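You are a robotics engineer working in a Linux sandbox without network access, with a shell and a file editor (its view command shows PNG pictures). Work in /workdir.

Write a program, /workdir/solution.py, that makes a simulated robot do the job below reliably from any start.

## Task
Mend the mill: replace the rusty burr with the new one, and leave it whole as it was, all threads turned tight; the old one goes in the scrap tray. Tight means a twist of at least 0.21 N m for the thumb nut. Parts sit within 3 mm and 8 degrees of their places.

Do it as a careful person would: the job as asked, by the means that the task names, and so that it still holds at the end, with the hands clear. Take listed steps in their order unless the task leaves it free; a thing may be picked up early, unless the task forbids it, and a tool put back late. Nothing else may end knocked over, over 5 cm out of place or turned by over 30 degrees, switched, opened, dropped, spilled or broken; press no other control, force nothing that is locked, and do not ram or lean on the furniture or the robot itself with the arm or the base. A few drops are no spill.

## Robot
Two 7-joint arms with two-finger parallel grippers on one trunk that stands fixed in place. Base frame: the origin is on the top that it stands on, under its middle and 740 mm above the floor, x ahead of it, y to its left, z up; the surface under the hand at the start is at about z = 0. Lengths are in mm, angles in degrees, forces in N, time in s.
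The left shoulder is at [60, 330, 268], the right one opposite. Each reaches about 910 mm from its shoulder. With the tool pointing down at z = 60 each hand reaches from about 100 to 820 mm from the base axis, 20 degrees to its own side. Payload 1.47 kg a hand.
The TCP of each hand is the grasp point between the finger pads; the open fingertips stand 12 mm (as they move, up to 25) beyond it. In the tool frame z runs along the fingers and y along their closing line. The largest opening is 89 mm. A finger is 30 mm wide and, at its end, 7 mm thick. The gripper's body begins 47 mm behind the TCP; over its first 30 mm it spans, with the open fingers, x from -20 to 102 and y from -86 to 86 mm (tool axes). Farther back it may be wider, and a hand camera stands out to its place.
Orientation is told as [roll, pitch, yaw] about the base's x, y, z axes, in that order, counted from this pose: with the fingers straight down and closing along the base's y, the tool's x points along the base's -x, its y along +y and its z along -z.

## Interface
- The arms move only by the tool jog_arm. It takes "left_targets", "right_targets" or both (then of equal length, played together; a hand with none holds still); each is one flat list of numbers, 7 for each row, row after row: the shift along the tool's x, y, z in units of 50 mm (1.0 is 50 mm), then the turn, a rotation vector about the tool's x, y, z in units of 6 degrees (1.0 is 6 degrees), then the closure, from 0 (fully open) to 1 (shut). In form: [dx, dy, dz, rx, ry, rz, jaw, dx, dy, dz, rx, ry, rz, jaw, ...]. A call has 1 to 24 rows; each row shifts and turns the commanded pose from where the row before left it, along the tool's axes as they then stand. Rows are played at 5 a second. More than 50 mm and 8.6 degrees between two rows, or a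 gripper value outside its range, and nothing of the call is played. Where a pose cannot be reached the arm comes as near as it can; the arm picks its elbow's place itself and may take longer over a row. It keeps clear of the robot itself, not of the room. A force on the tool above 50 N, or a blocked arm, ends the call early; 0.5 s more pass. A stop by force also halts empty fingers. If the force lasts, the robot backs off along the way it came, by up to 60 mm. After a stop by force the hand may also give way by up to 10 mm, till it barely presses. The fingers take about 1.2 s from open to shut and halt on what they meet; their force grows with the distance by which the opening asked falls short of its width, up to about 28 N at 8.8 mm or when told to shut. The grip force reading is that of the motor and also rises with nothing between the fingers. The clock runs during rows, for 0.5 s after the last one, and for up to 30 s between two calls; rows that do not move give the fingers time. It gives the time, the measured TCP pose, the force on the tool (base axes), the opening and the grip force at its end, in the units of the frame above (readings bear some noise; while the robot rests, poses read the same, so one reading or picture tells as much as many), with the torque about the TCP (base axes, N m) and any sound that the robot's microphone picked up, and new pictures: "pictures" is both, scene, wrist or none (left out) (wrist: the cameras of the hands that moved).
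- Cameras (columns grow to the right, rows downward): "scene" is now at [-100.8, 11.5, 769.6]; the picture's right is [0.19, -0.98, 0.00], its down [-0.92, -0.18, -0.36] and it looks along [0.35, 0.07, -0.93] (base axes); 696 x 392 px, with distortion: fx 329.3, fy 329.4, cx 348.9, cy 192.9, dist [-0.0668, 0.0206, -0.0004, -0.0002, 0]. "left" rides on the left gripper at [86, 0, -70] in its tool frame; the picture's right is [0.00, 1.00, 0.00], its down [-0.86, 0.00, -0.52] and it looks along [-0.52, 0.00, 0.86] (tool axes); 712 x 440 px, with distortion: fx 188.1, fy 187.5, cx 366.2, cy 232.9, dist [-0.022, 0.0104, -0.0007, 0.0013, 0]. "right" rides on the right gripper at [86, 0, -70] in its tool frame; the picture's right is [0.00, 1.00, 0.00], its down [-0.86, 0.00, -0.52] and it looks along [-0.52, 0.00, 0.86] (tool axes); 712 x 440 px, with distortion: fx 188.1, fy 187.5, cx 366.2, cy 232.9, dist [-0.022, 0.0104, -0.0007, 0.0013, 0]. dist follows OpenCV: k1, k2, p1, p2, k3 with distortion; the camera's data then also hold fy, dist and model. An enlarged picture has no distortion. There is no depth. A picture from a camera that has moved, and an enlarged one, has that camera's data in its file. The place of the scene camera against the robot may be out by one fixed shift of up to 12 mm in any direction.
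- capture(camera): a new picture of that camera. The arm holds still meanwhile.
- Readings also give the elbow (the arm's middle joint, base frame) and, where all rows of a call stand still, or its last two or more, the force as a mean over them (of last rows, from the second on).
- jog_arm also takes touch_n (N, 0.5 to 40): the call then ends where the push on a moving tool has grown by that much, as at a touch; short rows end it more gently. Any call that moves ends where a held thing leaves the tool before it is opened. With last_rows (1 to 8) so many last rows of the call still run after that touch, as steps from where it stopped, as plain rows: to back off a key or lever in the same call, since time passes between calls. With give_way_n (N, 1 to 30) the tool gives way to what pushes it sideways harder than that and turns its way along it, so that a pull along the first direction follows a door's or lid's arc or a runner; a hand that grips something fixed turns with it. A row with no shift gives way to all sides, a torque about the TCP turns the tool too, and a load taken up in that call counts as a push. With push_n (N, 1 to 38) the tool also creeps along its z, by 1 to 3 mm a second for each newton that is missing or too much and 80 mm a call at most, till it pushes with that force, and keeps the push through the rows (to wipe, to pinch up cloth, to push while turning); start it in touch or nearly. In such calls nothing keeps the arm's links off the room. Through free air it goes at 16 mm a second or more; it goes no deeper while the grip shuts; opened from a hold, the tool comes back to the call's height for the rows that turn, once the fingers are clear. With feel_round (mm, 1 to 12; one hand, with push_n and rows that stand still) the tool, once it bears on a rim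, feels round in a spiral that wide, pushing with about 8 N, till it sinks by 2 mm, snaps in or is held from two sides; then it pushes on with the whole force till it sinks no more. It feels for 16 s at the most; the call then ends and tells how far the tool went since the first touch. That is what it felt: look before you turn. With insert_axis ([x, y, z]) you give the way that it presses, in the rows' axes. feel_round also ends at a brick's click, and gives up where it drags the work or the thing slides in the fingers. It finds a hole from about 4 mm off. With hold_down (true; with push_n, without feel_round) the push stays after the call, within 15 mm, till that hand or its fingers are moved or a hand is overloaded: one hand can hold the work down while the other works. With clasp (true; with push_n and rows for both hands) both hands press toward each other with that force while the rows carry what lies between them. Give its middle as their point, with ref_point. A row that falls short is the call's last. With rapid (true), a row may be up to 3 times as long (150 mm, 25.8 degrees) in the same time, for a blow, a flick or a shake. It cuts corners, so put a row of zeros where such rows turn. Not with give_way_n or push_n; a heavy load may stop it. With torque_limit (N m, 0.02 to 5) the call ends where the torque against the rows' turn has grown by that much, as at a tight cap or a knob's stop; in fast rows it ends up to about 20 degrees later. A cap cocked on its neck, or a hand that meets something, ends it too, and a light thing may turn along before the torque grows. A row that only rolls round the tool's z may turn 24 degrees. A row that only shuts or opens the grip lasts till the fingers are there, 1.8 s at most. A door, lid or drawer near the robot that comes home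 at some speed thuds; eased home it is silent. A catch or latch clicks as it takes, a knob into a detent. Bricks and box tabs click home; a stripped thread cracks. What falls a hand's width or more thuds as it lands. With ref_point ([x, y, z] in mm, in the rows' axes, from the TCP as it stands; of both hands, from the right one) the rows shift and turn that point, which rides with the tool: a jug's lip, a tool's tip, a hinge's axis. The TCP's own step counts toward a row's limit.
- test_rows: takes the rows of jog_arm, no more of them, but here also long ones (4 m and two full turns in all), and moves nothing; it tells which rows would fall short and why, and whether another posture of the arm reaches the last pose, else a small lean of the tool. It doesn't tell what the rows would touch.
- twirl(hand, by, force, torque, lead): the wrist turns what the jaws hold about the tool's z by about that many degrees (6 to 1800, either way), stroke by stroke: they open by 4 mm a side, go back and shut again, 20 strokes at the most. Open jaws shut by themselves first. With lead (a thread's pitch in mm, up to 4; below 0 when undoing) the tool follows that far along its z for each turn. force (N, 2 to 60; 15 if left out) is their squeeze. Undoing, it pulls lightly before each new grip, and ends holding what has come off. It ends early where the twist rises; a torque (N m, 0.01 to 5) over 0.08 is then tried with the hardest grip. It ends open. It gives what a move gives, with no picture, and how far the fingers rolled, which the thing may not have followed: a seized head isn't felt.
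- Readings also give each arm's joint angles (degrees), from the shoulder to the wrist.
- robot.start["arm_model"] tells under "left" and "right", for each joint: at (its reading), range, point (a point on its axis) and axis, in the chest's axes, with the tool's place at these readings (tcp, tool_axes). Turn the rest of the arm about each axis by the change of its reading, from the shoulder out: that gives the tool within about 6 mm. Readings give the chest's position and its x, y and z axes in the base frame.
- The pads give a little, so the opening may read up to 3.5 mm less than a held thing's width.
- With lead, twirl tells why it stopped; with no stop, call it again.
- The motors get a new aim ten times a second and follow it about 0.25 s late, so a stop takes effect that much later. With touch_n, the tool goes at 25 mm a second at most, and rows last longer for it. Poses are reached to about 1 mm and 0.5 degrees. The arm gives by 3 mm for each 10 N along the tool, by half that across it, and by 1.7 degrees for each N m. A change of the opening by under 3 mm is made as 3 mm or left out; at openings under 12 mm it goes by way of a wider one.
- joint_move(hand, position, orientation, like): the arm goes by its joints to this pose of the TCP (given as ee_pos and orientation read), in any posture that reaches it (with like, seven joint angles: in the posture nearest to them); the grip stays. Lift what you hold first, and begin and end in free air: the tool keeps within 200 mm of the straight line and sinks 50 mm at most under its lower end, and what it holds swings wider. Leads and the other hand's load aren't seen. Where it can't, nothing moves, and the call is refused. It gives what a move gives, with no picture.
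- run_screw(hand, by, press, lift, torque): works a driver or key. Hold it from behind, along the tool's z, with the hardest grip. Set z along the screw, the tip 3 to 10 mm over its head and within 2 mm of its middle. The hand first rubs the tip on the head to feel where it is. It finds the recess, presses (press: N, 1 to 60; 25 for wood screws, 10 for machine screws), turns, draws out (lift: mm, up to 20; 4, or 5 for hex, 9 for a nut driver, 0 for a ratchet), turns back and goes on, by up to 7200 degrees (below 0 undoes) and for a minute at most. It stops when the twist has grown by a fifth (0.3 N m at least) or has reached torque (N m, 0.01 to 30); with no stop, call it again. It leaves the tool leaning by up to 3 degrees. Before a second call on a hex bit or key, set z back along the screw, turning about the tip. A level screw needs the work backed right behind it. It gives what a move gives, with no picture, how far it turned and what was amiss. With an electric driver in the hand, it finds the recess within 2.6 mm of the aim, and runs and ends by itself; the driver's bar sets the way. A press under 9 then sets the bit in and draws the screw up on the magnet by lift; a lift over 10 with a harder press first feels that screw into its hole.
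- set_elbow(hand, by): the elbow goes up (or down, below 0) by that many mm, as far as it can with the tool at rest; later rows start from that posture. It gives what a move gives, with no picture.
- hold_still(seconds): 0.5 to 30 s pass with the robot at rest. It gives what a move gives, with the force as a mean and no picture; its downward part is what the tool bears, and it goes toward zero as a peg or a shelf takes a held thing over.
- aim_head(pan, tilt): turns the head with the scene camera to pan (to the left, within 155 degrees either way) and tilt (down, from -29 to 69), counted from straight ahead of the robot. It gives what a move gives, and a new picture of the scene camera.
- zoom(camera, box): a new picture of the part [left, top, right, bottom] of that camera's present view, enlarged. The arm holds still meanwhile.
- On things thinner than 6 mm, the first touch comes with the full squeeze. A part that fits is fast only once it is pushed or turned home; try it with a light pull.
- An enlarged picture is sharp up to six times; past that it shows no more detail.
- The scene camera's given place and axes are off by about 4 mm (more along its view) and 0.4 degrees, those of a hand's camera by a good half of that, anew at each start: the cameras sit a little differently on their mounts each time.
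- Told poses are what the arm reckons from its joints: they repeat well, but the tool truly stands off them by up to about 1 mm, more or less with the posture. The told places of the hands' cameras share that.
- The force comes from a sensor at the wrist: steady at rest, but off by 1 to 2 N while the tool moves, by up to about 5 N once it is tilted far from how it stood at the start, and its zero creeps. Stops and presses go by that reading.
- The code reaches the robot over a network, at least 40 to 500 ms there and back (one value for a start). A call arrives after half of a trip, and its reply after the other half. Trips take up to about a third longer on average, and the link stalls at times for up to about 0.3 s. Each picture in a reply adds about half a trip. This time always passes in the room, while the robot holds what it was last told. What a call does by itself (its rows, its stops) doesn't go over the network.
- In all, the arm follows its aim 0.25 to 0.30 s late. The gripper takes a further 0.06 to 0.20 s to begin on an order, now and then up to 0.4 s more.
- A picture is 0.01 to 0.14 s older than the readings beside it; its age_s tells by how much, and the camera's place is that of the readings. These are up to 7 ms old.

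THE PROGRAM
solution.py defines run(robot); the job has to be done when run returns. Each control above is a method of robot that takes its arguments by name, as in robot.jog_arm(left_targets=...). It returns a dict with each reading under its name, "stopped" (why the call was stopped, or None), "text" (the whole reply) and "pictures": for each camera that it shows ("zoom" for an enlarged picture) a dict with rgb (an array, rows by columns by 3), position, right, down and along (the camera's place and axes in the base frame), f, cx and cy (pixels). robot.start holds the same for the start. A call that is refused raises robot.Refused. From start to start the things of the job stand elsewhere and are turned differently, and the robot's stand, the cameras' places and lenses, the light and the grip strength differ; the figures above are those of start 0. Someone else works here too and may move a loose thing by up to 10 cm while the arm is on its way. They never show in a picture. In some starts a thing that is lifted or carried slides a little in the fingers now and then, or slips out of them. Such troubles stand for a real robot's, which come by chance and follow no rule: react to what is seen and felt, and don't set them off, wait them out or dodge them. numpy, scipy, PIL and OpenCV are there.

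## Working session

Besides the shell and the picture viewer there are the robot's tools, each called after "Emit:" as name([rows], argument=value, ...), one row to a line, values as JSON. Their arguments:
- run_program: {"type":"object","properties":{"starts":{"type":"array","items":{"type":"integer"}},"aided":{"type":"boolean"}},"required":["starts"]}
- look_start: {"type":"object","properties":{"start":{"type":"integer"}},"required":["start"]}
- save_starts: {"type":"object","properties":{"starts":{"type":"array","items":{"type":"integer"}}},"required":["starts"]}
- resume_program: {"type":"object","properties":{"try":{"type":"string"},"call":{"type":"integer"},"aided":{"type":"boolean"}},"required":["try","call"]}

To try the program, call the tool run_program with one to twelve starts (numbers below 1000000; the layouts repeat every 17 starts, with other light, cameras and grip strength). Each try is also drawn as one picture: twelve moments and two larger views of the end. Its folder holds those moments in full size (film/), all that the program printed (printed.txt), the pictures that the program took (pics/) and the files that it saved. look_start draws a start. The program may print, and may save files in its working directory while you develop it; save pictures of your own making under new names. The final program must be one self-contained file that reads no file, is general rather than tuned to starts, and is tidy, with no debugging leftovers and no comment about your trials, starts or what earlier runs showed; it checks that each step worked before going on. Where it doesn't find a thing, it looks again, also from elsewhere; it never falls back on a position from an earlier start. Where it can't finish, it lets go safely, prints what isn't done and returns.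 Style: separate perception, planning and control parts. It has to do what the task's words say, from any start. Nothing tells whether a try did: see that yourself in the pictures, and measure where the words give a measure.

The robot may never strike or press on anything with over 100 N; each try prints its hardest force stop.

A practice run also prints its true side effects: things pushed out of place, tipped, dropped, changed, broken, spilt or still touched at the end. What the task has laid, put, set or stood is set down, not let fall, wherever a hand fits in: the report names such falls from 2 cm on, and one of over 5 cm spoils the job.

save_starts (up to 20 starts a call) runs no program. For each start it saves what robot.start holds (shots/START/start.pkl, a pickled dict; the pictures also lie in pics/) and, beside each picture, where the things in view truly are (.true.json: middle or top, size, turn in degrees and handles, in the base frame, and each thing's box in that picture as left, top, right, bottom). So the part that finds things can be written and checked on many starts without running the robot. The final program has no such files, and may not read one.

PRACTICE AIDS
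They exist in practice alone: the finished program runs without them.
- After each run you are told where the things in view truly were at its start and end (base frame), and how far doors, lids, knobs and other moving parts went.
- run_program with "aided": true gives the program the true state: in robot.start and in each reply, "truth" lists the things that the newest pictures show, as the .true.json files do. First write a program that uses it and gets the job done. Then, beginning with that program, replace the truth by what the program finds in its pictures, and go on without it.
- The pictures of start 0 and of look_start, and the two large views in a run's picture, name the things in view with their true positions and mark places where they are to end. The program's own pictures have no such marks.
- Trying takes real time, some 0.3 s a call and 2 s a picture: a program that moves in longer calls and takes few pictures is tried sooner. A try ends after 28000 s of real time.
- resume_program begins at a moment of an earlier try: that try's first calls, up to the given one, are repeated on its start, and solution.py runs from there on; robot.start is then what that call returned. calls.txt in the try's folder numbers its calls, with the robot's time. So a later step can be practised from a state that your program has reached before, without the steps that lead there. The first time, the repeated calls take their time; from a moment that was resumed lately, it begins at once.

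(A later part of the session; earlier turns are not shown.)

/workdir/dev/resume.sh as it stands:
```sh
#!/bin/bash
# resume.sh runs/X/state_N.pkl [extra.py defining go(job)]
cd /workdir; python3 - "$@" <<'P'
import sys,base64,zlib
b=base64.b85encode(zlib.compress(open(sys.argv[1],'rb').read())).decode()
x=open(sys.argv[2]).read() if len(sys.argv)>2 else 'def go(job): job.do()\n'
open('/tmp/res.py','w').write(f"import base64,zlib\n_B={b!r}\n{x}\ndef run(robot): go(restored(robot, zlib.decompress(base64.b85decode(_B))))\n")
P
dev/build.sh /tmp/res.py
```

```bash
cd /workdir; sed -n 1,345p src/f_job.py
```

```text
# ----------------------------------------------------------------------------------------------------
# The job
# ----------------------------------------------------------------------------------------------------

ATTEMPTS = 12
TILES = [(x, y, 20) for x in (270, 480) for y in (230, -230)] + [(270, 0, 20), (250, 480, 20), (250, -480, 20)]
NUT_FREE = NUT.seat + THREAD_TURNS * THREAD_PITCH      # height of the nut's foot where its thread takes
NUT_OPENING = 38
TIGHT = 0.3             # well over the twist that is asked for
HARDEST_TWIST = 0.5


class Repair:
    def __init__(self, robot):
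        self.robot = robot
        self.arms = [Arm(robot, side) for side in HANDS]
        self.arm = self.worker = self.arms[0]       # the arm in use, and the one that works on the mill
        self.balks = Counter()                      # how often an arm has found no way to a thing
        self.bench = Bench()
        self.views = [View(picture) for picture in robot.start["pictures"].values()]    # of the whole table
        self.stroke = None                          # the yaws between which the worker can turn over the nut
        self.steps = [("find the mill, the tray and the new burr", self.survey), ("measure the mill", self.measure_mill),
                      *self.moves((NUT, CRANK, COLLAR, HOPPER, BUSH), "table"), *self.moves((OLD_BURR,), "tray"),
                      *self.moves((NEW_BURR, BUSH, HOPPER, COLLAR, CRANK), "mill"),
                      ("screw the thumb nut tight", self.fasten), ("check the tray", self.check_tray)]

    def moves(self, kinds, place):
        words = {"table": "lay the {} aside", "tray": "put the {} in the tray", "mill": "put on the {}"}[place]
        return [(words.format(kind.name), partial(self.bring, kind, place)) for kind in kinds]

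    # Looking --------------------------------------------------------------------------------------

    def overviews(self):
        """Ever more enlarged pictures of the table: from the head, then from each hand at several places."""
        for arm in self.arms:
            arm.stand_upright()
        whole = View(self.robot.aim_head(pan=0, tilt=69)["pictures"]["scene"])
        self.bench.inland = inland(whole)
        yield whole
        for tile in TILES:
            yield View(self.robot.zoom(camera="scene", box=whole.box_round(tile, 185))["pictures"]["zoom"])
        for arm in self.arms:
            for tile in TILES:
                if TABLE.lookup(self.bench.inland, tile) > 0 and distance(perch(self.bench, arm.reach, tile), tile) < 130:
                    self.go_high(arm, tile)
                    yield arm.look(tile, 185)

    def survey(self):
        """Finds the mill, the tray and the new burr, and charts the table."""
        bench, burr = self.bench, None
        bench.mill = bench.tray = None
        for count, view in enumerate(self.overviews(), 1):
            self.views.append(view)
            if view.dist is None:
                bench.mill = better(bench.mill, find_mill(view, *view.extent()))
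                bench.tray = better(bench.tray, find_tray(view, *view.extent()))
                burr = better(burr, find_part(view, NEW_BURR, *view.extent()))
            if count >= 3 and bench.mill and bench.tray and burr:
                note("survey", count, bench.mill.foot, bench.tray.foot, burr.foot)
                bench.parts[NEW_BURR] = Part(NEW_BURR, burr.foot, 0.0, "table")
                bench.avoided = [(*bench.mill.foot[:2], 105, 142)]
                return bench.chart(self.views)
        raise Setback("not all things are to be seen")

    def measure_mill(self):
        """Chooses the worker, and measures the spindle's place, the crank's heading and the camera's place on the hand."""
        bench = self.bench
        arm = self.worker = max(self.arms, key=lambda arm: fitness(bench, arm.reach, self.other(arm).reach)
                                - 300 * self.balks[arm.side, NUT])
        self.go_high(arm, bench.mill.foot)
        self.views.append(arm.look())
        bench.chart(self.views)
        self.go_over_mill()
        mill = find_mill(arm.look(at_height(bench.mill.foot, 100), 120), bench.mill.foot, 50)
        if not mill:
            self.survey()
            raise Setback("the mill is not where it was seen")
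        bench.mill = mill
        self.go_over_mill()
        self.stroke = self.free_stroke()
        views = self.sight_spindle(100, 0, lambda view: find_mill(view, mill.foot, 12))
        heading = crank_heading(views, mill.foot)
        if heading is None:
            raise Setback("the crank is not to be seen")
        mill.yaw, bench.avoided = heading, []
        bench.build_mill()
        bench.chart(self.views)
        self.reach_for(arm, bench.parts[NUT])
        self.sight_spindle(45, NUT.seat, lambda view: find_part(view, NUT, at_height(mill.foot, NUT.seat), 6))
        bench.build_mill()

    def sight_spindle(self, radius, height, find):
        """Looks from all over the stroke at a thing on the spindle, and corrects the spindle's and the camera's place."""
        arm, mill, looks = self.worker, self.bench.mill, []
        for yaw in np.linspace(*self.stroke, 5):
            self.turn_to(yaw)
            view = arm.look(at_height(mill.foot, 112), radius)
            found = find(view)
            if found:
                looks.append((view, found.foot - (0, 0, height), arm.axes))
        if len(looks) < 3:
            raise Setback("the mill is not seen from enough sides")
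        views, places, frames = zip(*looks)
        axis, shift, miss = calibrate(places, frames)
        note("mill", arm.side, axis, shift, miss, len(looks), self.stroke)
        if miss > 0.8:
            raise Setback("the looks at the mill do not agree")
        mill.foot, arm.lens_offset = axis, arm.lens_offset + shift
        for view, axes in zip(views, frames):
            view.eye = view.eye + axes @ shift
        return views

    def find_loose(self, view, part, centre, span, fallen):
        """Finds a part on the table or on the tray's floor. It has to stand upright, unless it may have fallen."""
        bench = self.bench
        found = find_part(view, part.kind, at_height(centre, 0), span)
        if found and bench.in_tray(found.foot):
            found = find_part(view, part.kind, at_height(found.foot, TRAY_FLOOR), 12) or found
        if found and (distance(found.foot, bench.mill.foot) < 45 or not before_robot(found.foot)):
            found = None
        if fallen and not found:
            sightings = find_fallen(view.without(bench.look_alikes(part)), part.kind, at_height(centre, 0), span)
            found = bench.best_sighting(sightings, part)
        note("spot", part.kind.name, found and (found.foot, found.foot - part.foot, found.yaw, found.support, found.lie and LIES[part.kind].index(found.lie)))
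        return found

    def spot(self, view, part, span, fallen=False):
        """Looks in a picture for a loose part within a span of its last place, and notes where it is."""
        return self.bench.locate(part, self.find_loose(view, part, part.foot, span, fallen))

    def spot_near(self, arm, part):
        """Looks for an upright part from above, widely and then more closely. One that does not show is lost."""
        found = any(self.spot(arm.look(part.foot + (0, 0, 20), radius), part, radius - 15) for radius in (140, 70))
        if not found:
            part.place = "lost"
        return found

    def look_at_spindle(self, kind, yaw):
        axis = self.bench.mill.foot
        view = self.arm.look(at_height(axis, (kind.seat + STUD_TOP) / 2), 90 if kind in (HOPPER, CRANK) else 55)
        found = find_on_spindle(view, kind, axis, yaw, np.arange(kind.seat, STUD_TOP, 3))
        note("on spindle", kind.name, found and (found.foot[2], found.yaw, found.pitch, found.support))
        return found

    def search(self, part):
        """Looks for a part that is not where it was: round that place from several sides, then all over the table.

        One that lies in no known way, or cannot be taken as it seems to lie, is gripped anyhow, to be laid elsewhere.
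        """
        bench, kind, views = self.bench, part.kind, []
        over_mill, span = distance(part.foot, bench.mill.foot) < 52, 140 + 0.5 * part.foot[2] * (not part.misses)
        arm = self.worker if over_mill else self.arm_for(part.foot, kind)
        for twist in (0, 90, -90):
            self.go_over(arm, bench.mill.foot if over_mill else part.foot, kind, twist, aside=0 if over_mill else 45)
            if over_mill and len(part.misses) < 3 and bench.locate(part, self.look_at_spindle(kind, part.yaw)):
                part.place = "spindle"
                return
            view = arm.look(at_height(part.foot, 20), span + 10)
            if len(part.misses) < 2 and self.spot(view, part, span, fallen=True):
                return
            views.append(view.without(bench.look_alikes(part)))
        sightings = find_adrift(views, kind, part.foot, span - 30, bench.mill.foot) if len(part.misses) < 5 else []
        if bench.locate(part, bench.best_sighting(sightings, part)):
            note("adrift", kind.name, part.foot)
            return self.take_fallen(part)
        by_hopper = (distance(part.foot, bench.mill.foot) < 130
                     and bench.parts[HOPPER].place == "mill" and bench.parts[NUT].place != "mill")
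        stuck, part.misses = by_hopper and len(part.misses) > 3, []
        if stuck or not self.search_table(part):
            if by_hopper:
                self.plan_emptying(part)
            raise Setback(f"the {kind.name} is nowhere to be had")

    def search_table(self, part):
        """Looks for a part all over the table, and tells whether it has been found."""
        found = None
        for count, view in enumerate(self.overviews()):
            if view.dist is None:
                found = better(found, self.find_loose(view, part, *view.extent(), fallen=True))
            if count >= len(TILES) and self.bench.locate(part, found):
                return True
        return False

    def plan_emptying(self, part):
        """A part may lie deep in the hopper, or close under it. That has to come off first, and go back on if the new burr is in."""
        in_the_way = [kind for kind in (CRANK, COLLAR, HOPPER) if self.bench.parts[kind].place == "mill"]
        back_on = in_the_way[::-1] if self.bench.parts[NEW_BURR].place == "mill" else []
        self.steps[:0] = self.moves([*in_the_way, part.kind], "table") + self.moves(back_on, "mill")

    def look_between_fingers(self, part):
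        """Only the worker's camera has been measured. The other's place is least sure along its view, so several are tried."""
        kind, shifts = part.kind, (0,) if self.arm is self.worker else (0, -4, 4, -8, 8)
        view = self.arm.look(part.foot + (0, 0, kind.top / 2), 75 if kind in (HOPPER, CRANK) else 40)
        centre = at_height(self.arm.position, part.foot[2])
        found = better(*(find_part(view.advanced(shift), kind, centre, 3, part.yaw) for shift in shifts))
        note("between", kind.name, found and (self.arm.axes.T @ (found.foot - part.foot), found.yaw - part.yaw, found.support))
        if found:
            if part.fell and kind in (COLLAR, BUSH) and shows_mouth(view, kind, found):
                found.lie = OVERTURNED[kind]
            part.update(found)
        return bool(found)

    def look_at_tray(self):
        """Finds the tray anew, if need be from higher up or from afar, and tells whether it is still where it was."""
        arm, bench = self.arm, self.bench
        before = bench.tray.foot
        for _ in range(2):
            tray = find_tray(arm.look(before, 170), before, 130)
            note("tray", tray and (tray.foot, tray.support))
            if tray:
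                bench.tray = tray
                return distance(tray.foot, before) < 10
            arm.to_height(min(arm.aim[2] + 70, 240))
        self.put_aside()
        bench.tray = next(filter(None, (find_tray(view, *view.extent()) for view in self.overviews())), bench.tray)
        raise Setback("the tray is not where it was")

    # Moving about ---------------------------------------------------------------------------------

    def other(self, arm):
        return self.arms[1 - self.arms.index(arm)]

    def use(self, arm, place):
        self.other(arm).stand_upright(facing=place)
        self.arm = arm

    def arm_for(self, place, kind):
        """The worker, unless the other arm gets to a place better."""
        return max(self.arms, key=lambda arm: min(arm.reach.margin(place), 0) + 5 * (arm is self.worker)
                   - 50 * self.balks[arm.side, kind])

    def go_high(self, arm, place):
        self.use(arm, place)
        arm.go_high(perch(self.bench, arm.reach, place))

    def get_ready(self, arm, place, kind):
        """Takes an empty hand up into free air, and opens it for a part."""
        if arm.upright:
            self.go_high(arm, place)
        if arm.aim[2] < self.bench.safe_height() - 3:
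            arm.to_height(self.bench.safe_height())
        arm.straighten()
        arm.set_opening(kind.width + FINGER_PLAY)

    def travel(self, arm, goals, kind):
        """Takes the hand over the first of these stances to which it finds a way, and returns that."""
        held, roadmap = self.bench.held(), None
        if held and abs(arm.joints[2]) > 50:
            self.draw_off(held)
            arm.to_height(max(arm.aim[2] + 8, self.bench.safe_height()))
            arm.straighten()
        for goal in goals:
            self.use(arm, goal)
            if not held:
                self.get_ready(arm, goal, kind)
            roadmap = roadmap or Roadmap(self.bench, arm.reach, arm.stance, hand_discs(kind.width, held))
            path = roadmap.route(goal)
            if not path: note("no route", goal)
            if path and arm.can_move([*path, goal]):
                if held:
                    self.draw_off(held)
                arm.move(path, step=32 if held else 40)
                note("way", kind.name, bool(held), len(path), self.bench.clearance(np.array(path), roadmap.discs).min(), arm.joints.round())
                swivel = arm.reach.swivel(goal)
                arm.straighten(swivel, leeway=35 if held and not swivel else 8)
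                return goal
        self.balks[arm.side, kind] += 1
        raise Setback(f"the {arm.side} hand finds no way to its place for the {kind.name}")

    def go_over(self, arm, place, kind, twist=0, aside=45):
        self.travel(arm, viewing_stances(self.bench, arm.reach, place, twist, aside), kind)

    def go_over_mill(self):
        self.go_over(self.worker, self.bench.mill.foot, NUT, aside=0)

    def turn_to(self, yaw):
        """Rolls the working hand to a yaw within its stroke."""
        middle = np.mean(self.stroke)
        self.worker.roll(wrap(self.worker.yaw - middle) - wrap(yaw - middle))

    def free_stroke(self):
        """The least and greatest yaw to which the hand can roll from here, both at this height and down at the nut."""
        arm = self.worker
        twist, ends = arm.reach.polar(arm.stance)[2], []
        for sense in (-1, 1):
            for turn in np.arange(125 - sense * twist, -1, -20):
                sweep = np.array([arm.stance + (0, 0, 0, sense * t) for t in np.linspace(0, turn, 9)])
                low = sweep[::-1] + (0, 0, NUT.seat + NUT.tips + FINGER_REACH - arm.aim[2], 0)
                if self.bench.clearance(sweep, hand_discs(NUT.width)[:3]).min() > -10 and arm.can_move([*sweep, *low]):
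                    break
            ends.append(arm.yaw + sense * max(turn, 0))
        if ends[1] - ends[0] < 60:
            self.balks[arm.side, NUT] += 1
            raise Setback(f"the {arm.side} hand has no room to turn over the mill")
        return ends[0], ends[0] + (ends[1] - ends[0]) // 30 * 30

    # Handling -------------------------------------------------------------------------------------

    def bring(self, kind, place):
        """Takes a part from wherever it is to the table, the tray or its seat in the mill."""
        part = self.bench.parts[kind]
        for _ in range(20):
            if part.place == "lost":
                self.search(part)
            elif part.lie:
                self.stand_up(part)
            elif part.place == place:
                return
            elif part.place == "mill" and kind is NUT:
                self.unscrew(part)
            elif part.place != "hand":
                self.pick_up(part)
            elif place == "mill" and self.arm is self.worker and not part.askew:
                self.seat(part)
            elif place == "tray" and self.arm is self.arm_for(self.bench.tray.foot, kind):
                self.scrap(part)
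            else:
                self.park(part, self.arm_for(self.bench.tray.foot, kind) if place == "tray" else self.worker)
        raise Setback(f"the {kind.name} does not get to its place")

    def miss(self, part, what):
        """Gives up a try at taking a part. If it may not be where it was thought, it is to be looked for again."""
        part.misses.append(self.arm.yaw)
        if part.place == "spindle" or (part.loose and len(part.misses) > 1):
            part.place = "lost"
        raise Setback(f"{what} the {part.kind.name}")

    def grip(self, part, width=None):
        self.arm.set_opening(0)
        part.grip_width = width or part.kind.width
        if part.lie and part.lie.adrift:
            part.grip_width = max(self.arm.opening, 4.5 if part.kind is HOPPER else BUSH.top)
        if abs(self.arm.opening - part.grip_width) > 2 + bool(part.lie):
            self.miss(part, "the fingers did not meet")

    def reach_for(self, arm, part):
        """Brings the open fingers round a part. A loose one is looked for again from above."""
        kind, bench = part.kind, self.bench
        stance = self.travel(arm, grip_stances(bench, arm.reach, part), kind)
        for _ in range(3 * part.loose):
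            expected = part.foot
            if not self.spot_near(arm, part):
                self.miss(part, "the camera does not show")
            stance = self.travel(arm, grip_stances(bench, arm.reach, part), kind)
            if distance(expected, part.foot) < 30:
```

```bash
cd /workdir; sed -n 346,700p src/f_job.py
```

```text
                break
        clear = max(LOOSE_HEIGHT + FINGER_REACH, stance[2] + 20) if part.loose else STUD_TOP + 8 + FINGER_REACH
        if arm.move([*stance[:2], clear, stance[3]], touch_n=12 * part.loose) or arm.move(stance, step=5, touch_n=4):
            if kind is not HOPPER or arm.position[2] > stance[2] + 5:     # something in the bowl may stop them a little high
                self.miss(part, "the fingers touched something over")

    def pick_up(self, part):
        kind, bench = part.kind, self.bench
        arm = self.worker
        if part.loose and sum(self.balks[side, kind] for side in HANDS) > 2:
            self.balks.clear()
            part.place, part.misses = "lost", [arm.yaw] * 2
            raise Setback(f"neither hand gets to the {kind.name} as it stands")
        if part.loose:
            to_tray = kind is OLD_BURR and self.arm_for(bench.tray.foot, kind).reach.margin(part.foot) > 0
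            arm = self.arm_for(bench.tray.foot if to_tray else part.foot, kind)
        self.reach_for(arm, part)
        if part.loose and not self.look_between_fingers(part):
            self.miss(part, "the fingers are not round")
        if part.lie:
            return self.take_fallen(part)
        self.grip(part)
        if part.loose:
            part.fell = False
            self.look_between_fingers(part)
        self.take(part)

    def take(self, part):
        """Notes how a gripped part sits in the hand."""
        arm = self.arm
        part.grip_offset = arm.axes.T @ (part.foot - arm.position)
        part.grip_turn = wrap(arm.yaw - part.yaw)
        if part.place == "mill":
            part.mill_turn = part.grip_turn
        part.place, part.askew, part.misses = "hand", part.place == "spindle", []
        note("lift", part.kind.name, part.grip_offset, part.grip_turn)

    def held_foot(self, part):
        return self.arm.position + self.arm.axes @ part.grip_offset

    def has_slipped(self, part):
        return self.arm.opening < part.grip_width - 3.5

    def draw_off(self, part):
        """Lifts a held part clear of the spindle. Where it sticks, it is wriggled; failing that, left for a new grip."""
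        foot = self.held_foot(part)
        if distance(foot, self.bench.mill.foot) > 15 or foot[2] > STUD_TOP + 3:
            return
        arm = self.arm
        for turn in (4, -8, 4, 0):
            if not arm.to_height(STUD_TOP + 4 + part.grip_offset[2], step=5, touch_n=10):
                return
            note("sticks", arm.position, arm.force)
            arm.to_height(arm.aim[2] - 3)
            arm.roll(turn, turn=2)
        arm.to_height(part.kind.seat + part.grip_offset[2] - 2, step=4, touch_n=6)
        self.release(part, "spindle", self.held_foot(part)[2])
        raise Setback(f"the {part.kind.name} sticks on the spindle")

    def release(self, part, place, z):
        arm = self.arm
        part.foot = at_height(self.bench.mill.foot if place in ("mill", "spindle") else self.held_foot(part), z)
        part.yaw, part.place = arm.yaw - part.grip_turn, place
        arm.set_opening(part.grip_width + FINGER_PLAY)

    def set_down(self, part, stance, place):
        """Lowers a held part till it stands, and lets go."""
        arm, level = self.arm, TRAY_FLOOR * (place == "tray")
        force = 8 if part.kind is CRANK else 3
        touched = (arm.move(stance + (0, 0, 6, 0), step=5, touch_n=force + 1)
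                   or arm.to_height(level + FINGER_REACH - 5, step=2, touch_n=force))
        note("set down", part.kind.name, stance, touched, arm.position[2] - stance[2])
        if self.has_slipped(part):
            raise Setback(f"the {part.kind.name} has slipped")
        if not touched or arm.position[2] > stance[2] + 10:
            self.bench.avoided.append((*stance[:2], 40, LOOSE_HEIGHT))
            raise Setback(f"the {part.kind.name} did not come to stand")
        self.release(part, "lost" if part.lie and part.lie.adrift else place, level)

    def park(self, part, taker):
        arm = self.arm
        self.balks[taker.side, part.kind] = 0
        spots = parking_stances(self.bench, arm.reach, part, arm.stance, taker.reach)
        self.set_down(part, self.travel(arm, spots, part.kind), "table")

    def scrap(self, part):
        arm, bench = self.arm, self.bench
        for _ in range(4):
            stance = self.travel(arm, tray_stances(bench, arm.reach, part), part.kind)
            if self.look_at_tray():
                return self.set_down(part, stance, "tray")
        raise Setback("the tray is seen at ever other places")

    def seat(self, part):
        """Puts a held part over the spindle and down on its seat; the nut, on the start of its thread."""
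        arm, bench, kind = self.arm, self.bench, part.kind
        rest = NUT_FREE if kind is NUT else kind.seat
        part.askew = True       # so that a second try begins with a new grip
        stance = self.travel(arm, seating_stances(bench, arm.reach, part), kind) + (0, 0, rest - kind.seat, 0)
        arm.move(stance + (0, 0, STUD_TOP + 3 - rest, 0), step=3)
        note("over", kind.name, (arm.position - stance[:3])[:2])
        if not arm.move(stance + (0, 0, 7, 0), step=4, touch_n=8):
            arm.move(stance - (0, 0, 4, 0), step=2, touch_n=6)
        note("seat", kind.name, arm.joints.round(), arm.position - stance[:3], arm.force)
        for tries_left in (2, 1, 0):
            if self.has_slipped(part):
                raise Setback(f"the {kind.name} has slipped")
            if self.is_down(part, rest):
                break
            if not tries_left:
                raise Setback(f"the {kind.name} did not go down on its seat")
            arm.feel_in(force=8)
            note("felt", arm.position - stance[:3], arm.force)
        self.release(part, "mill", rest)
        if kind in (HOPPER, COLLAR):
            self.align(part)

    def is_down(self, part, z):
        """Tells whether a held part is down at a height on the spindle. It may have slid in the fingers; a look shows that."""
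        if self.held_foot(part)[2] < z + 1.5:
            return True
        found = self.look_at_spindle(part.kind, self.arm.yaw - part.grip_turn)
        note("expected high", z, self.held_foot(part)[2])
        return bool(found) and abs(found.foot[2] - z) < 1.2

    def align(self, part):
        """Checks which way a part on its seat is turned, and turns it right if need be."""
        arm, kind = self.arm, part.kind
        for _ in range(3):
            view = arm.look(part.foot + (0, 0, kind.top), 75 if kind is HOPPER else 40)
            heading = seated_heading(view, kind, part.foot, part.yaw)
            error = 0 if heading is None else wrap(heading - self.bench.mill.yaw, kind.period)
            note("align", kind.name, heading, error)
            if abs(error) < 3:
                return
            self.grip(part)
            arm.roll(error, turn=3)
            arm.set_opening(kind.width + FINGER_PLAY)

    def check_tray(self):
        """Makes sure that the rusty burr is still in the tray."""
        part = self.bench.parts[OLD_BURR]
        if part.place == "tray":
            arm = self.arm_for(part.foot, OLD_BURR)
            self.go_over(arm, part.foot, OLD_BURR)
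            self.look_at_tray()
            self.spot_near(arm, part)
        self.bring(OLD_BURR, "tray")

    # Fallen parts ---------------------------------------------------------------------------------

    def stand_up(self, part):
        """Does the next step in righting a fallen part. One that cannot be gripped for that is first laid elsewhere."""
        if part.place != "hand":
            arm = self.arm_for(part.foot, part.kind)
            self.go_over(arm, part.foot, part.kind)
            if not self.spot(arm.look(at_height(part.foot, 15), 85 + part.lie.radius), part, 60, fallen=True):
                part.place = "lost"
                self.miss(part, "the camera does not show")
            if part.lie:
                self.take_fallen(part)
        elif part.lie.tipped and abs(part.grip_turn) < 45:
            self.tip(part)
        else:
            self.park(part, self.arm)

    def take_fallen(self, part):
        """Grips a part as it lies. The fingers may stop a little high, on what it lies against."""
        arm, bench, lie = self.arm, self.bench, part.lie
        if not lie.period:
            part.yaw = grip_stances(bench, arm.reach, part)[0][3]
        stance = self.travel(arm, holding_stances(bench, arm.reach, part), part.kind)
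        up, width = np.eye(5)[2], part.hold(wrap(stance[3] - part.yaw))[1]
        arm.set_opening(width + FINGER_PLAY)
        if arm.move(stance + LOOSE_HEIGHT * up, touch_n=12) or arm.move(stance, step=5, touch_n=4):
            note("touched", arm.position - stance[:3], arm.force)
            if arm.position[2] > stance[2] + (1.2 * lie.radius if lie.adrift else 10):
                self.miss(part, "the fingers touched something over")
            arm.move(stance + (arm.position[2] + 2 - stance[2]) * up)
        self.grip(part, width)
        before = arm.position
        if arm.move(stance + (before[2] + 20 - stance[2]) * up, step=5, touch_n=12):
            self.miss(part, "the fingers cannot lift")
        part.foot, part.fell = part.foot + arm.position - before - (0, 0, lie.adrift), True
        self.take(part)

    def tip(self, part):
        """Leans the hand over, which turns its part a quarter turn towards upright, and lets that settle on the table."""
        arm, bench = self.arm, self.bench
        x, y, _, yaw = self.travel(arm, leaning_stances(bench, arm.reach, part, arm.stance), part.kind)
        arm.straighten()
        z = leaning_height(part.lie)
        high, low, down = ([x, y, z + height, yaw, TILTS[1]] for height in (100, 45, -8))
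        if arm.can_move([low, down, high, high[:4]]):
            arm.to_height(max(low[2], arm.aim[2]))
            if not arm.move(low, turn=4, touch_n=12):
                arm.move(down, step=3, touch_n=4)
            note("tipped", arm.joints, arm.position, z, arm.force)
        if arm.position[2] > z + 20 or arm.aim_axes[2, 2] < -0.5:
            bench.avoided.append((*((x, y) + 110 * unit(yaw)), 10, LOOSE_HEIGHT))
            raise Setback(f"the {arm.side} hand cannot lean over here")
        self.release(part, "lost", 0)
        arm.move(high, step=15)
        arm.to_height(high[2])
        self.go_high(arm, part.foot)

    # The nut --------------------------------------------------------------------------------------

    def twist_nut(self, start, angle, press=0.0, **how):
        """Grips the nut at a yaw and turns it clockwise, following its thread. Tells whether it came up tight."""
        arm, nut = self.worker, self.bench.parts[NUT]
        arm.set_opening(NUT_OPENING)
        self.turn_to(start)
        arm.move(nut.grip_stance(arm.yaw))
        self.grip(nut)
        sink = np.clip(angle / 360 * THREAD_PITCH, nut.foot[2] - NUT_FREE - 0.5, nut.foot[2] - NUT.seat)
        tight = arm.roll(angle, sink=sink + press, **how)
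        done = wrap(start - arm.yaw - angle / 2) + angle / 2
        nut.foot[2] = np.clip(nut.foot[2] - done / 360 * THREAD_PITCH, NUT.seat, NUT_FREE)
        note("twist", done, tight, (nut.foot[2] - NUT.seat) * 360, arm.opening, arm.force)
        return tight

    def unscrew(self, nut):
        arm, (low, high) = self.worker, self.stroke
        self.reach_for(arm, nut)
        for _ in range(int(360 * (THREAD_TURNS + 4) / (high - low))):
            free = nut.foot[2] + (high - low - 60) / 360 * THREAD_PITCH >= NUT_FREE
            self.twist_nut(low, low - high)
            before = arm.position
            if free and not arm.to_height(arm.aim[2] + 4, step=1, touch_n=5):
                nut.foot += arm.position - before
                return self.take(nut)
        raise Setback("the thumb nut does not come off")

    def screw_down(self, nut):
        """Runs the nut down till the twist rises, then turns it as hard as the fingers hold."""
        low, high = self.stroke
        for _ in range(int(360 * (THREAD_TURNS + 3) / (high - low))):
            left = (nut.foot[2] - NUT.seat) / THREAD_PITCH * 360
            if self.twist_nut(high, high - low, press=0.5 * (nut.foot[2] == NUT_FREE),
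                              turn=6 if left < high - low + 120 else 24, torque_limit=TIGHT):
                break
        else:
            raise Setback("the thumb nut does not come up tight")
        for _ in range(2):
            self.twist_nut((low + high) / 2 + 30, 60, turn=3, torque_limit=HARDEST_TWIST)
        self.worker.set_opening(NUT.width + FINGER_PLAY)

    def turn_crank(self):
        """Shuts the fingers on the crank's arm where that ought to lie."""
        arm, mill = self.worker, self.bench.mill
        heading = self.bench.seat_yaw(CRANK)
        stances = np.array([[*(mill.foot[:2] + 50 * unit(heading)), CRANK.seat - 3 + FINGER_REACH, heading + turn]
                            for turn in (0, 180)])
        stance = self.travel(arm, sorted(stances, key=lambda stance: abs(arm.reach.polar(stance)[2])), NUT)
        if arm.move(stance, step=5, touch_n=4):
            raise Setback("the fingers touched something over the crank")
        arm.set_opening(0)
        arm.set_opening(NUT.width + FINGER_PLAY)

    def fasten(self):
        """Screws the nut on, and checks that it is down and that the crank points as it did."""
        arm, mill, nut = self.worker, self.bench.mill, self.bench.parts[NUT]
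        if nut.place == "mill":
            self.reach_for(arm, nut)
        self.bring(NUT, "mill")
        self.screw_down(nut)
        self.go_over_mill()
        views = []
        for yaw in np.linspace(*self.stroke, 3):
            self.turn_to(yaw)
            views.append(arm.look(at_height(mill.foot, 108), 100))
        found = [find_on_spindle(view, NUT, mill.foot, 0, np.arange(NUT.seat, NUT_FREE + 1, 2)) for view in views]
        heading = crank_heading(views, mill.foot, mill.yaw)
        note("fastened", [f and (f.foot[2], f.support) for f in found], heading and heading - mill.yaw)
        if not any(found) or heading is None:
            raise Setback("the thumb nut and the crank are not to be seen")
        nut.foot[2] = max(np.median([sighting.foot[2] for sighting in found if sighting]), NUT.seat)
        if nut.foot[2] > NUT.seat + 1.2:
            self.bring(NUT, "table")
            raise Setback("the thumb nut came up tight before it was down")
        if abs(heading - mill.yaw) > 2.5:
            nut.foot[2] = NUT.seat
            self.reach_for(arm, nut)
            self.twist_nut(self.stroke[0], -min(np.ptp(self.stroke), 150), turn=6)
            arm.set_opening(NUT.width + FINGER_PLAY)
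            self.turn_crank()
            raise Setback("the crank had turned")

    # The whole ------------------------------------------------------------------------------------

    def recover(self):
        """After a setback: finds out whether the hand still holds its part, and takes the hand up into free air."""
        arm, part = self.arm, self.bench.held()
        arm.rest()
        if part and self.has_slipped(part):
            here = self.held_foot(part)     # it fell a little before the hand stopped
            part.foot = here + at_height(min(distance(here, part.foot), 30) * unit(bearing(part.foot - here)), 0)
            part.yaw, part.place, part.fell = arm.yaw - part.grip_turn, "lost", True
            note("lost", part.kind.name, part.foot)
        if not self.bench.held():
            if arm.jaw == 1:
                arm.set_opening(arm.opening + FINGER_PLAY)
            arm.rise()

    def persist(self, steps):
        """Does steps in their order, and tries again after a setback. Those that are done leave the list."""
        setbacks = 0
        while steps and setbacks < ATTEMPTS:
            try:
                if setbacks:
                    self.recover()
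                steps[0][1]()
                steps.pop(0)
                setbacks = 0
                checkpoint(self)
            except Setback as setback:
                print("Setback:", setback)
                setbacks += 1

    def put_aside(self):
        if self.bench.held():
            self.park(self.bench.held(), self.arm)

    def let_go(self):
        """Withdraws the hand. What it could not put aside, it first lowers on to whatever is below."""
        arm, part = self.arm, self.bench.held()
        if part:
            arm.to_height(FINGER_REACH - 5, step=3, touch_n=4)
            self.release(part, "lost", 0)
        arm.withdraw()

    def do(self):
        self.persist(self.steps)
        for last_step in (self.put_aside, self.let_go):
            self.persist([("clear away", last_step)])
        print("Not done: " + "; ".join(name for name, _ in self.steps) if self.steps else "The mill is mended.")


def run(robot):
    Repair(robot).do()
```

Emit:
resume_program(try="054_start148", call=58, aided=true)

```text
start 148: the program ran to its end; ended at 1341 s after 765 calls; force stops 0; side effects: none; picture: runs/060_start148/film.png
truly, at the start (base frame, mm): new burr middle [200.0, -107.0, 20.0], turned 157.0 degrees; brass bush middle [262.0, -250.0, 74.0], turned -90.0 degrees; brass hopper middle [262.0, -250.0, 68.0], turned -90.0 degrees; notched collar middle [262.0, -250.0, 96.0], turned -90.0 degrees; mill crank middle [262.0, -295.0, 121.0], turned -90.0 degrees; thumb nut middle [262.0, -250.0, 118.0], turned -90.0 degrees; rusty burr middle [262.0, -250.0, 46.0], turned -90.0 degrees; scrap tray top [209.0, 107.0, 4.0], turned -62.0 degrees; leaflet middle [597.0, -163.0, 133.0], turned -91.0 degrees; scrap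 tray middle [209.0, 107.0, 13.0], turned -62.0 degrees
truly, at the end (base frame, mm): new burr middle [200.0, -107.0, 20.0], turned 157.0 degrees; brass bush middle [262.0, -250.0, 74.0], turned -90.0 degrees; brass hopper middle [262.0, -250.0, 68.0], turned -90.0 degrees; notched collar middle [262.0, -250.0, 98.0], turned -91.0 degrees; mill crank middle [262.0, -298.0, 116.0], turned -90.0 degrees; thumb nut middle [262.0, -250.0, 124.0], turned 92.0 degrees; rusty burr middle [262.0, -250.0, 46.0], turned -90.0 degrees; scrap tray top [209.0, 107.0, 4.0], turned -62.0 degrees; leaflet middle [597.0, -163.0, 133.0], turned -91.0 degrees
The mill is mended.
```

```bash
cd /workdir; ls runs | tail -1; cat dev/sum.sh; dev/sum.sh $(ls runs | tail -1); cat dev/h_loop.py
```

```text
060_start148
#!/bin/bash
# sum.sh RUN: drops, setbacks and step ends, tersely
grep -h 'CHAOS\|Setback\|== next: reset\|Not done\|tipped' /workdir/runs/$1/log.txt | grep -v "Setback: chaos" | sed 's/^\[\([0-9]*\) \(c[0-9]*\)\] /\2 /; s/CHAOS .* from \(\[.*\]\) opening.*true \(.*\)/\nDROP \1 \2/; s/PRINT Setback: //; s/== next: reset/OK/; s/tipped.*/tip/; s/\.00//g; s/stopped in row.*left the tool.*/NATURAL/; s/the //g; s/  */ /g' | cut -c1-90 | tr '\n' ';' | sed 's/;\(c[0-9]*\) ;DROP/\n\1 DROP/g'; echo
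c125 ;DROP [ 361. -150. 35.] ((361 -151 8) 106 0);c137 OK
c158 DROP [ 331. -228. 127.] ((465 -205 8) -29 180);c184 NATURAL;c216 OK
c291 DROP [ 371. -177. 54.] ((406 -158 8) 34 180);c323 tip;c336 OK
c356 DROP [ 377. -401. 12.] ((377 -400 8) -46 0);c387 OK
c408 DROP [ 364. -156. 32.] ((345 -160 15) -77 90);c455 tip;c467 OK
c488 DROP [359. -90. 24.] ((346 -102 15) -51 90);c534 tip;c567 OK
c600 DROP [ 366. -160. 32.] ((366 -161 8) 96 0);c612 OK
c632 DROP [ 365. -160. 26.] ((409 -134 15) -93 90);c678 tip;c711 OK
c756 DROP [ 359. -145. 32.] ((359 -145 8) -26 0);c768 OK
c788 DROP [ 368. -163. 32.] ((368 -163 8) 6 0);
# resume hook: the next part is taken off and put on again and again, with a drop each time
def go(job):
    kind = ONLY[0]
    def reset(): _J[kind] = 0
    job.steps = sum([[("reset", reset), *job.moves((kind,), place)] for _ in range(LOOPS) for place in ("table", "mill")], [])
    job.do()
def print(*a, **k):
    note("PRINT", *a)
    if a[0] != "Setback:": _b.print(*[str(x)[:60] for x in a])
```

```bash
cd /workdir; cat dev/loop.sh; dev/loop.sh 054_start156 "lay the bush" "P_DROP, MAX_DROPS, ONLY, NEAR, LOOPS = 1, 10, (BUSH,), (8, 300), 5" | tail -3
```

```text
#!/bin/bash
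# loop.sh RUN "step words" "python settings": builds the repeated-drop test, prints the call to resume from
cd /workdir; n=$(grep "== next: $2" runs/$1/log.txt | head -1 | sed 's/.* c\([0-9]*\)\].*/\1/')
(cat dev/h_chaos.py; echo "$3"; cat dev/h_loop.py) > /tmp/go.py
dev/resume.sh runs/$1/state_$n.pkl /tmp/go.py | grep -v "unused"; echo "call $n"
2127 solution.py
call 193
```

Emit:
resume_program(try="054_start156", call=193, aided=true)

```text
start 156: the program ran to its end; ended at 1680 s after 850 calls; force stops 0; side effects: none; picture: runs/061_start156/film.png
truly, at the start (base frame, mm): new burr middle [479.0, 273.0, 20.0], turned 60.0 degrees; brass hopper middle [150.0, 62.0, 68.0], turned -135.0 degrees; notched collar middle [150.0, 62.0, 96.0], turned -135.0 degrees; mill crank middle [118.0, 30.0, 121.0], turned -135.0 degrees; thumb nut middle [150.0, 62.0, 118.0], turned -135.0 degrees; rusty burr middle [150.0, 62.0, 46.0], turned -135.0 degrees; scrap tray top [279.0, 200.0, 4.0], turned -46.0 degrees; leaflet middle [524.0, 65.0, 133.0], turned -141.0 degrees; scrap tray middle [279.0, 200.0, 13.0], turned -46.0 degrees
truly, at the end (base frame, mm): new burr middle [479.0, 273.0, 20.0], turned 60.0 degrees; brass bush middle [150.0, 62.0, 74.0], turned -143.0 degrees; brass hopper middle [379.0, 340.0, 24.0], turned -58.0 degrees; notched collar middle [241.0, -160.0, 5.0], turned 171.0 degrees; mill crank middle [106.0, -169.0, 21.0], turned -140.0 degrees; thumb nut middle [199.0, -81.0, 8.0], turned -116.0 degrees; rusty burr middle [150.0, 62.0, 46.0], turned -135.0 degrees; scrap tray top [279.0, 200.0, 4.0], turned -46.0 degrees; scrap tray middle [279.0, 200.0, 13.0], turned -46.0 degrees
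The mill is mended.
```

```bash
cd /workdir; ls runs | tail -1; dev/sum.sh $(ls runs | tail -1)
```

```text
061_start156
c211 ;DROP [159. -47. 36.] ((151 -43 8) -150 0);c220 OK
c240 DROP [182. -21. 60.] ((180 -13 9) -163 90);c291 tip;c323 OK
c339 DROP [193. 12. 110.] ((305 -19 9) 57 90);c394 tip;c406 OK;c431 tip;c459 tip
c491 DROP [375. 249. 56.] ((376 249 8) -144 0);c520 OK
c536 DROP [189. 27. 128.] ((338 -11 11) -154 31);c610 OK
c632 DROP [ 321. -177. 32.] ((350 -171 9) -86 90);c684 tip;c716 OK
c732 DROP [129. -76. 31.] ((130 -76 8) -115 0);c742 OK
c762 DROP [179. -32. 57.] ((179 -32 8) -98 0);c790 OK
c804 DROP [169. -38. 50.] ((155 -25 9) -139 90);c843 fingers did not meet bush;c853 camera does not show bush;c913 tip;c925 OK;c950 tip;c978 tip
c1010 DROP [376. 251. 57.] ((376 250 8) -94 0);
```

```bash
cd /workdir; dev/loop.sh 054_start157 "put the rusty" "P_DROP, MAX_DROPS, ONLY, NEAR, LOOPS = 1, 10, (OLD_BURR,), (8, 300), 5" | tail -1
```

```text
call 184
```

Emit:
resume_program(try="054_start157", call=184, aided=true)

```text
start 157: the program ran to its end; ended at 1438 s after 737 calls; force stops 0; side effects: none; picture: runs/062_start157/film.png
truly, at the start (base frame, mm): new burr middle [203.0, 129.0, 20.0], turned 59.0 degrees; brass bush middle [212.0, -200.0, 74.0], turned -90.0 degrees; brass hopper middle [212.0, -200.0, 68.0], turned -90.0 degrees; notched collar middle [212.0, -200.0, 96.0], turned -90.0 degrees; mill crank middle [212.0, -245.0, 121.0], turned -90.0 degrees; thumb nut middle [212.0, -200.0, 118.0], turned -90.0 degrees; rusty burr middle [212.0, -200.0, 46.0], turned -90.0 degrees; scrap tray top [165.0, -3.0, 4.0], turned -155.0 degrees; leaflet middle [513.0, -75.0, 133.0], turned -83.0 degrees; scrap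 tray middle [165.0, -3.0, 13.0], turned -155.0 degrees
truly, at the end (base frame, mm): new burr middle [203.0, 129.0, 20.0], turned 59.0 degrees; brass bush middle [262.0, -356.0, 8.0], turned 171.0 degrees; brass hopper middle [300.0, -81.0, 24.0], turned -14.0 degrees; notched collar middle [419.0, -439.0, 5.0], turned -136.0 degrees; mill crank middle [275.0, -464.0, 21.0], turned -178.0 degrees; thumb nut middle [340.0, -360.0, 8.0], turned 70.0 degrees; rusty burr middle [213.0, -200.0, 46.0], turned 80.0 degrees; scrap tray top [165.0, -3.0, 4.0], turned -155.0 degrees; leaflet middle [513.0, -75.0, 133.0], turned -83.0 degrees; scrap tray middle [165.0, -3.0, 13.0], turned -155.0 degrees
The mill is mended.
```

```bash
cd /workdir; ls runs | tail -1; dev/sum.sh $(ls runs | tail -1)
```

```text
062_start157
c200 ;DROP [ 233. -193. 133.] ((263 -175 22) -67 100);c218 fingers touched something over rusty burr;c229 fingers touched something over rusty burr;c253 fingers touched something over rusty burr;c317 right hand cannot lean over here;c328 tip;c340 OK
c362 DROP [ 343. -438. 32.] ((344 -441 25) -136 15);c385 fingers are not round rusty burr;c395 camera does not show rusty burr;c456 OK
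c472 DROP [ 283. -269. 60.] ((278 -270 20) -16 0);c482 OK
c503 DROP [ 283. -220. 60.] ((301 -237 20) 29 0);c534 OK
c550 DROP [ 284. -277. 60.] ((275 -280 20) 169 0);c560 OK
c581 DROP [ 268. -233. 96.] ((328 -274 17) -95 112);c608 tip;c646 OK
c662 DROP [ 289. -318. 35.] ((292 -323 27) -120 22);c672 OK;c678 camera does not show rusty burr;c692 camera does not show rusty burr;c720 NATURAL
c751 DROP [ 310. -266. 32.] ((309 -266 20) -112 0);c782 OK
c798 DROP [ 276. -209. 91.] ((381 -285 17) 18 112);c849 tip;c861 OK
c883 DROP [ 290. -380. 32.] ((288 -379 20) 149 0);
```

```bash
cd /workdir; dev/loop.sh 054_start159 "put on the new" "P_DROP, MAX_DROPS, ONLY, NEAR, LOOPS = 1, 10, (NEW_BURR,), (8, 300), 6" | tail -1
```

```text
call 200
```

Emit:
resume_program(try="054_start159", call=200, aided=true)

```text
start 159: the program ran to its end; ended at 1804 s after 991 calls; force stops 0; side effects: none; picture: runs/063_start159/film.png
truly, at the start (base frame, mm): new burr middle [163.0, -8.0, 20.0], turned -109.0 degrees; brass hopper middle [262.0, -200.0, 68.0], turned -90.0 degrees; notched collar middle [262.0, -200.0, 96.0], turned -90.0 degrees; mill crank middle [262.0, -245.0, 121.0], turned -90.0 degrees; thumb nut middle [262.0, -200.0, 118.0], turned -90.0 degrees; rusty burr middle [262.0, -200.0, 46.0], turned -90.0 degrees; scrap tray top [238.0, 202.0, 4.0], turned -80.0 degrees; leaflet middle [523.0, 43.0, 133.0], turned -71.0 degrees; scrap tray middle [238.0, 202.0, 13.0], turned -80.0 degrees
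truly, at the end (base frame, mm): new burr middle [262.0, -200.0, 46.0], turned -18.0 degrees; brass bush middle [261.0, 39.0, 8.0], turned -58.0 degrees; brass hopper middle [320.0, -441.0, 24.0], turned -143.0 degrees; notched collar middle [464.0, -323.0, 5.0], turned -122.0 degrees; mill crank middle [334.0, -322.0, 21.0], turned -178.0 degrees; thumb nut middle [302.0, -61.0, 8.0], turned 80.0 degrees; rusty burr middle [238.0, 202.0, 24.0], turned 30.0 degrees; scrap tray top [238.0, 202.0, 4.0], turned -80.0 degrees; leaflet middle [523.0, 43.0, 133.0], turned -71.0 degrees
The mill is mended.
```

```bash
cd /workdir; ls runs | tail -1; dev/sum.sh $(ls runs | tail -1)
```

```text
063_start159
c200 OK
c225 DROP [ 250. -123. 100.] ((260 -110 17) 152 112);c276 tip;c307 OK
c322 DROP [ 276. -201. 133.] ((434 -137 17) -100 112);c408 tip;c420 OK
c440 DROP [ 329. -220. 93.] ((332 -219 26) 87 17);c456 camera does not show new burr;c470 camera does not show new burr;c498 fingers touched something over new burr;c523 fingers touched something over new burr;c557 new burr has slipped;c586 OK
c601 DROP [ 299. -204. 133.] ((431 -221 20) 82 0);c610 OK
c631 DROP [ 430. -221. 22.] ((433 -222 20) 83 0);c660 OK
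c674 DROP [ 308. -209. 132.] ((505 -291 17) 117 112);c723 NATURAL;c737 fingers did not meet new burr;c752 NATURAL;c766 NATURAL;c783 fingers did not meet new burr;c808 NATURAL;c846 tip;c858 OK
c878 DROP [ 410. -309. 32.] ((418 -307 20) 17 0);c907 OK
c922 DROP [ 380. -239. 32.] ((382 -246 20) 6 0);c931 OK
c951 DROP [ 329. -220. 83.] ((326 -186 22) 39 100);c969 fingers touched something over new burr;c983 fingers touched something over new burr;c1035 NATURAL;c1058 tip;c1089 OK
c1104 DROP [ 269. -201. 132.] ((384 -128 17) 19 112);c1156 tip;c1168 OK;
```

```bash
cd /workdir; awk '/ c674\]/{f=1} f{print} / c846\]/{exit}' runs/063_start159/log.txt | cut -c1-220 | head -70
```

```text
[1025 c674] CHAOS new burr from [ 308. -209.  132.] opening 0.00 true ((505.00 -291.00 17.00) 117.00 112)
[1025 c674] PRINT Setback: chaos: the held thing left the tool
[1027 c675] lost new burr [ 278.76 -202.93  132.4 ]
[1032 c679] way new burr False 4 77.81 [ 35. -45.  -2. 165.  -1.  60.   1.]
[1033 c681] on spindle new burr None
[1034 c683] spot new burr None
[1041 c685] way new burr False 12 94.15 [ 54. -48. -21. 165. -17.  62. -76.]
[1043 c688] on spindle new burr None
[1045 c690] spot new burr None
[1056 c693] way new burr False 21 87.46 [ -4. -55.  36. 164.  31.  68.  63.]
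[1059 c697] on spindle new burr None
[1061 c699] spot new burr None
[1072 c706] spot new burr None
[1072 c707] spot new burr None
[1072 c708] spot new burr None
[1072 c709] spot new burr ([ 494.  -298.2    0. ] [ 215.24  -95.27 -132.4 ] 258.00 0.74 0)
[1072 c710] spot new burr None
[1072 c711] spot new burr None
[1072 c712] spot new burr None
[1087 c715] way new burr False 3 52.04 [  6. -10.  -4. 139.  -0.  50. -16.]
[1088 c717] spot new burr ([ 502.2 -297.8    0. ] [8.2 0.4 0. ] 22.00 0.70 0)
[1091 c719] way new burr False 3 37.44 [  7.  -4.  -4. 134.  -0.  50. -19.]
[1097 c721] touched [1.18 0.97 6.9 ] [ 0.6 -0.6  0.9]
[1099 c723]   STOP stopped in row 2 (right hand): the held thing left the tool; the commanded pose is now the measured one
[1099 c723] PRINT Setback: stopped in row 2 (right hand): the held thing left the tool; the commanded pose is now the measured one
[1107 c730] way new burr False 2 52.04 [  6.  -8.  -3. 138.  -1.  50. -16.]
[1108 c732] spot new burr ([ 522.4 -295.6    0. ] [20.2  2.2  0. ] 6.00 0.69 0)
[1110 c734] way new burr False 4 18.71 [  6.  -1.  -2. 130.  -0.  51.  -2.]
[1118 c737] PRINT Setback: the fingers did not meet the new burr
[1126 c744] way new burr False 5 25.62 [  5.  -3.  -4. 133.  -0.  50. -33.]
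[1127 c746] spot new burr ([ 546.8 -288.6    0. ] [24.4  7.   0. ] 4.00 0.64 0)
[1130 c748] way new burr False 6 8.00 [  7.   4.  -2. 124.   0.  52.   1.]
[1137 c750] touched [ 0.54 -0.26  4.3 ] [ 0.7 -1.2  0.2]
[1139 c752]   STOP stopped in row 2 (right hand): the held thing left the tool; the commanded pose is now the measured one
[1139 c752] PRINT Setback: stopped in row 2 (right hand): the held thing left the tool; the commanded pose is now the measured one
[1147 c759] way new burr False 5 18.00 [  5.   1.  -3. 128.   0.  52. -33.]
[1148 c761] spot new burr ([ 566.4 -287.6    0. ] [19.6  1.   0. ] 348.00 0.62 0)
[1151 c763] way new burr False 7 8.42 [  8.   7.  -2. 120.   0.  53.  17.]
[1159 c766]   STOP stopped in row 1 (right hand): the held thing left the tool; the commanded pose is now the measured one
[1159 c766] PRINT Setback: stopped in row 1 (right hand): the held thing left the tool; the commanded pose is now the measured one
[1168 c773] way new burr False 7 11.25 [  4.   5.  -2. 123.   0.  52. -33.]
[1169 c775] spot new burr ([ 592.  -296.2    0. ] [25.6 -8.6  0. ] 102.00 0.62 0)
[1176 c778] way new burr False 15 33.00 [ 10.  17. -10. 107.   4.  56.  76.]
[1184 c781] touched [0.5  0.15 4.4 ] [ 0.1 -1.3  0.6]
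[1187 c783] PRINT Setback: the fingers did not meet the new burr
[1200 c791] way new burr False 14 38.00 [ -6.   9.   8. 118.  -2.  53. -31.]
[1203 c795] way new burr False 7 48.00 [-11.  14.  11. 111.  -3.  55. -77.]
[1208 c800] way new burr False 7 48.00 [  1.   9.  -1. 118.   0.  53. -33.]
[1209 c802] adrift new burr [ 593.  -271.2   30. ]
[1212 c804] way new burr False 7 -6.72 [  2.  17.   5. 107.  -2.  56. -65.]
[1221 c808]   STOP stopped in row 1 (right hand): the held thing left the tool; the commanded pose is now the measured one
[1221 c808] PRINT Setback: stopped in row 1 (right hand): the held thing left the tool; the commanded pose is now the measured one
[1229 c815] way new burr False 5 8.21 [  3.  11.  -0. 115.   0.  54. -49.]
[1230 c817] spot new burr ([ 586.2 -308.     0. ] [ -6.8 -36.8 -30. ] 136.00 0.70 0)
[1234 c819] way new burr False 12 31.82 [  -6.   18.    8.  105.   -3.   57. -133.]
[1243 c823] lift new burr [24.88  0.67 26.5 ] 180.00
[1246 c825] way new burr True 9 43.00 [ -7.  15.  -2. 130.   2.  36. -94.]
[1250 c827] set down new burr [ 516.64 -404.67   26.5   263.79] True 0.30
[1258 c831] way new burr False 12 94.37 [ -4.  -5.  -2. 134.  -1.  51.   1.]
[1259 c833] spot new burr ([ 521.39 -379.17    0.  ] [1.6 1.  0. ] 84.00 0.73 0)
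[1265 c835] way new burr False 12 98.33 [ -7.   4.  -2. 124.  -0.  52.  87.]
[1274 c839] lift new burr [-18.27   0.14  32.9 ] 0.00
[1277 c841] way new burr True 8 53.00 [ -6.  12. -16. 132.   5.  36. 111.]
[1288 c846] tipped [  2.7  48.7  -4.8  90.  -37.2  95.8 150.8] [ 480.1 -500.2   55.2] 56.06 [ 1.1 -1.2  1.1]
```

```bash
cd /workdir; grep -H "== next: lay the notched" runs/054_start15[0-4]/log.txt; dev/loop.sh 054_start152 "lay the notched" "P_DROP, MAX_DROPS, ONLY, NEAR, LOOPS = 1, 10, (COLLAR,), (8, 300), 5" | tail -1
```

```text
runs/054_start150/log.txt:[238 c135] == next: lay the notched collar aside
runs/054_start151/log.txt:[238 c139] == next: lay the notched collar aside
runs/054_start152/log.txt:[217 c141] == next: lay the notched collar aside
runs/054_start153/log.txt:[355 c199] == next: lay the notched collar aside
runs/054_start154/log.txt:[235 c161] == next: lay the notched collar aside
call 141
```

Emit:
resume_program(try="054_start152", call=141, aided=true)

```text
start 152: the program ran to its end; ended at 1070 s after 618 calls; force stops 0; side effects: none; picture: runs/064_start152/film.png
truly, at the start (base frame, mm): new burr middle [266.0, -172.0, 20.0], turned 16.0 degrees; brass bush middle [212.0, -300.0, 74.0], turned -90.0 degrees; brass hopper middle [212.0, -300.0, 68.0], turned -90.0 degrees; notched collar middle [212.0, -300.0, 96.0], turned -90.0 degrees; mill crank middle [212.0, -345.0, 121.0], turned -90.0 degrees; thumb nut middle [212.0, -300.0, 118.0], turned -90.0 degrees; rusty burr middle [212.0, -300.0, 46.0], turned -90.0 degrees; scrap tray top [188.0, 94.0, 4.0], turned -89.0 degrees; leaflet middle [492.0, -125.0, 133.0], turned -98.0 degrees; scrap tray middle [188.0, 94.0, 13.0], turned -89.0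 degrees
truly, at the end (base frame, mm): new burr middle [266.0, -172.0, 20.0], turned 16.0 degrees; brass bush middle [212.0, -300.0, 74.0], turned -90.0 degrees; brass hopper middle [212.0, -300.0, 68.0], turned -90.0 degrees; notched collar middle [213.0, -300.0, 96.0], turned 180.0 degrees; mill crank middle [197.0, -99.0, 21.0], turned -120.0 degrees; thumb nut middle [299.0, -480.0, 8.0], turned 103.0 degrees; rusty burr middle [212.0, -300.0, 46.0], turned -90.0 degrees; scrap tray top [188.0, 94.0, 4.0], turned -89.0 degrees; leaflet middle [492.0, -125.0, 133.0], turned -98.0 degrees
The mill is mended.
```

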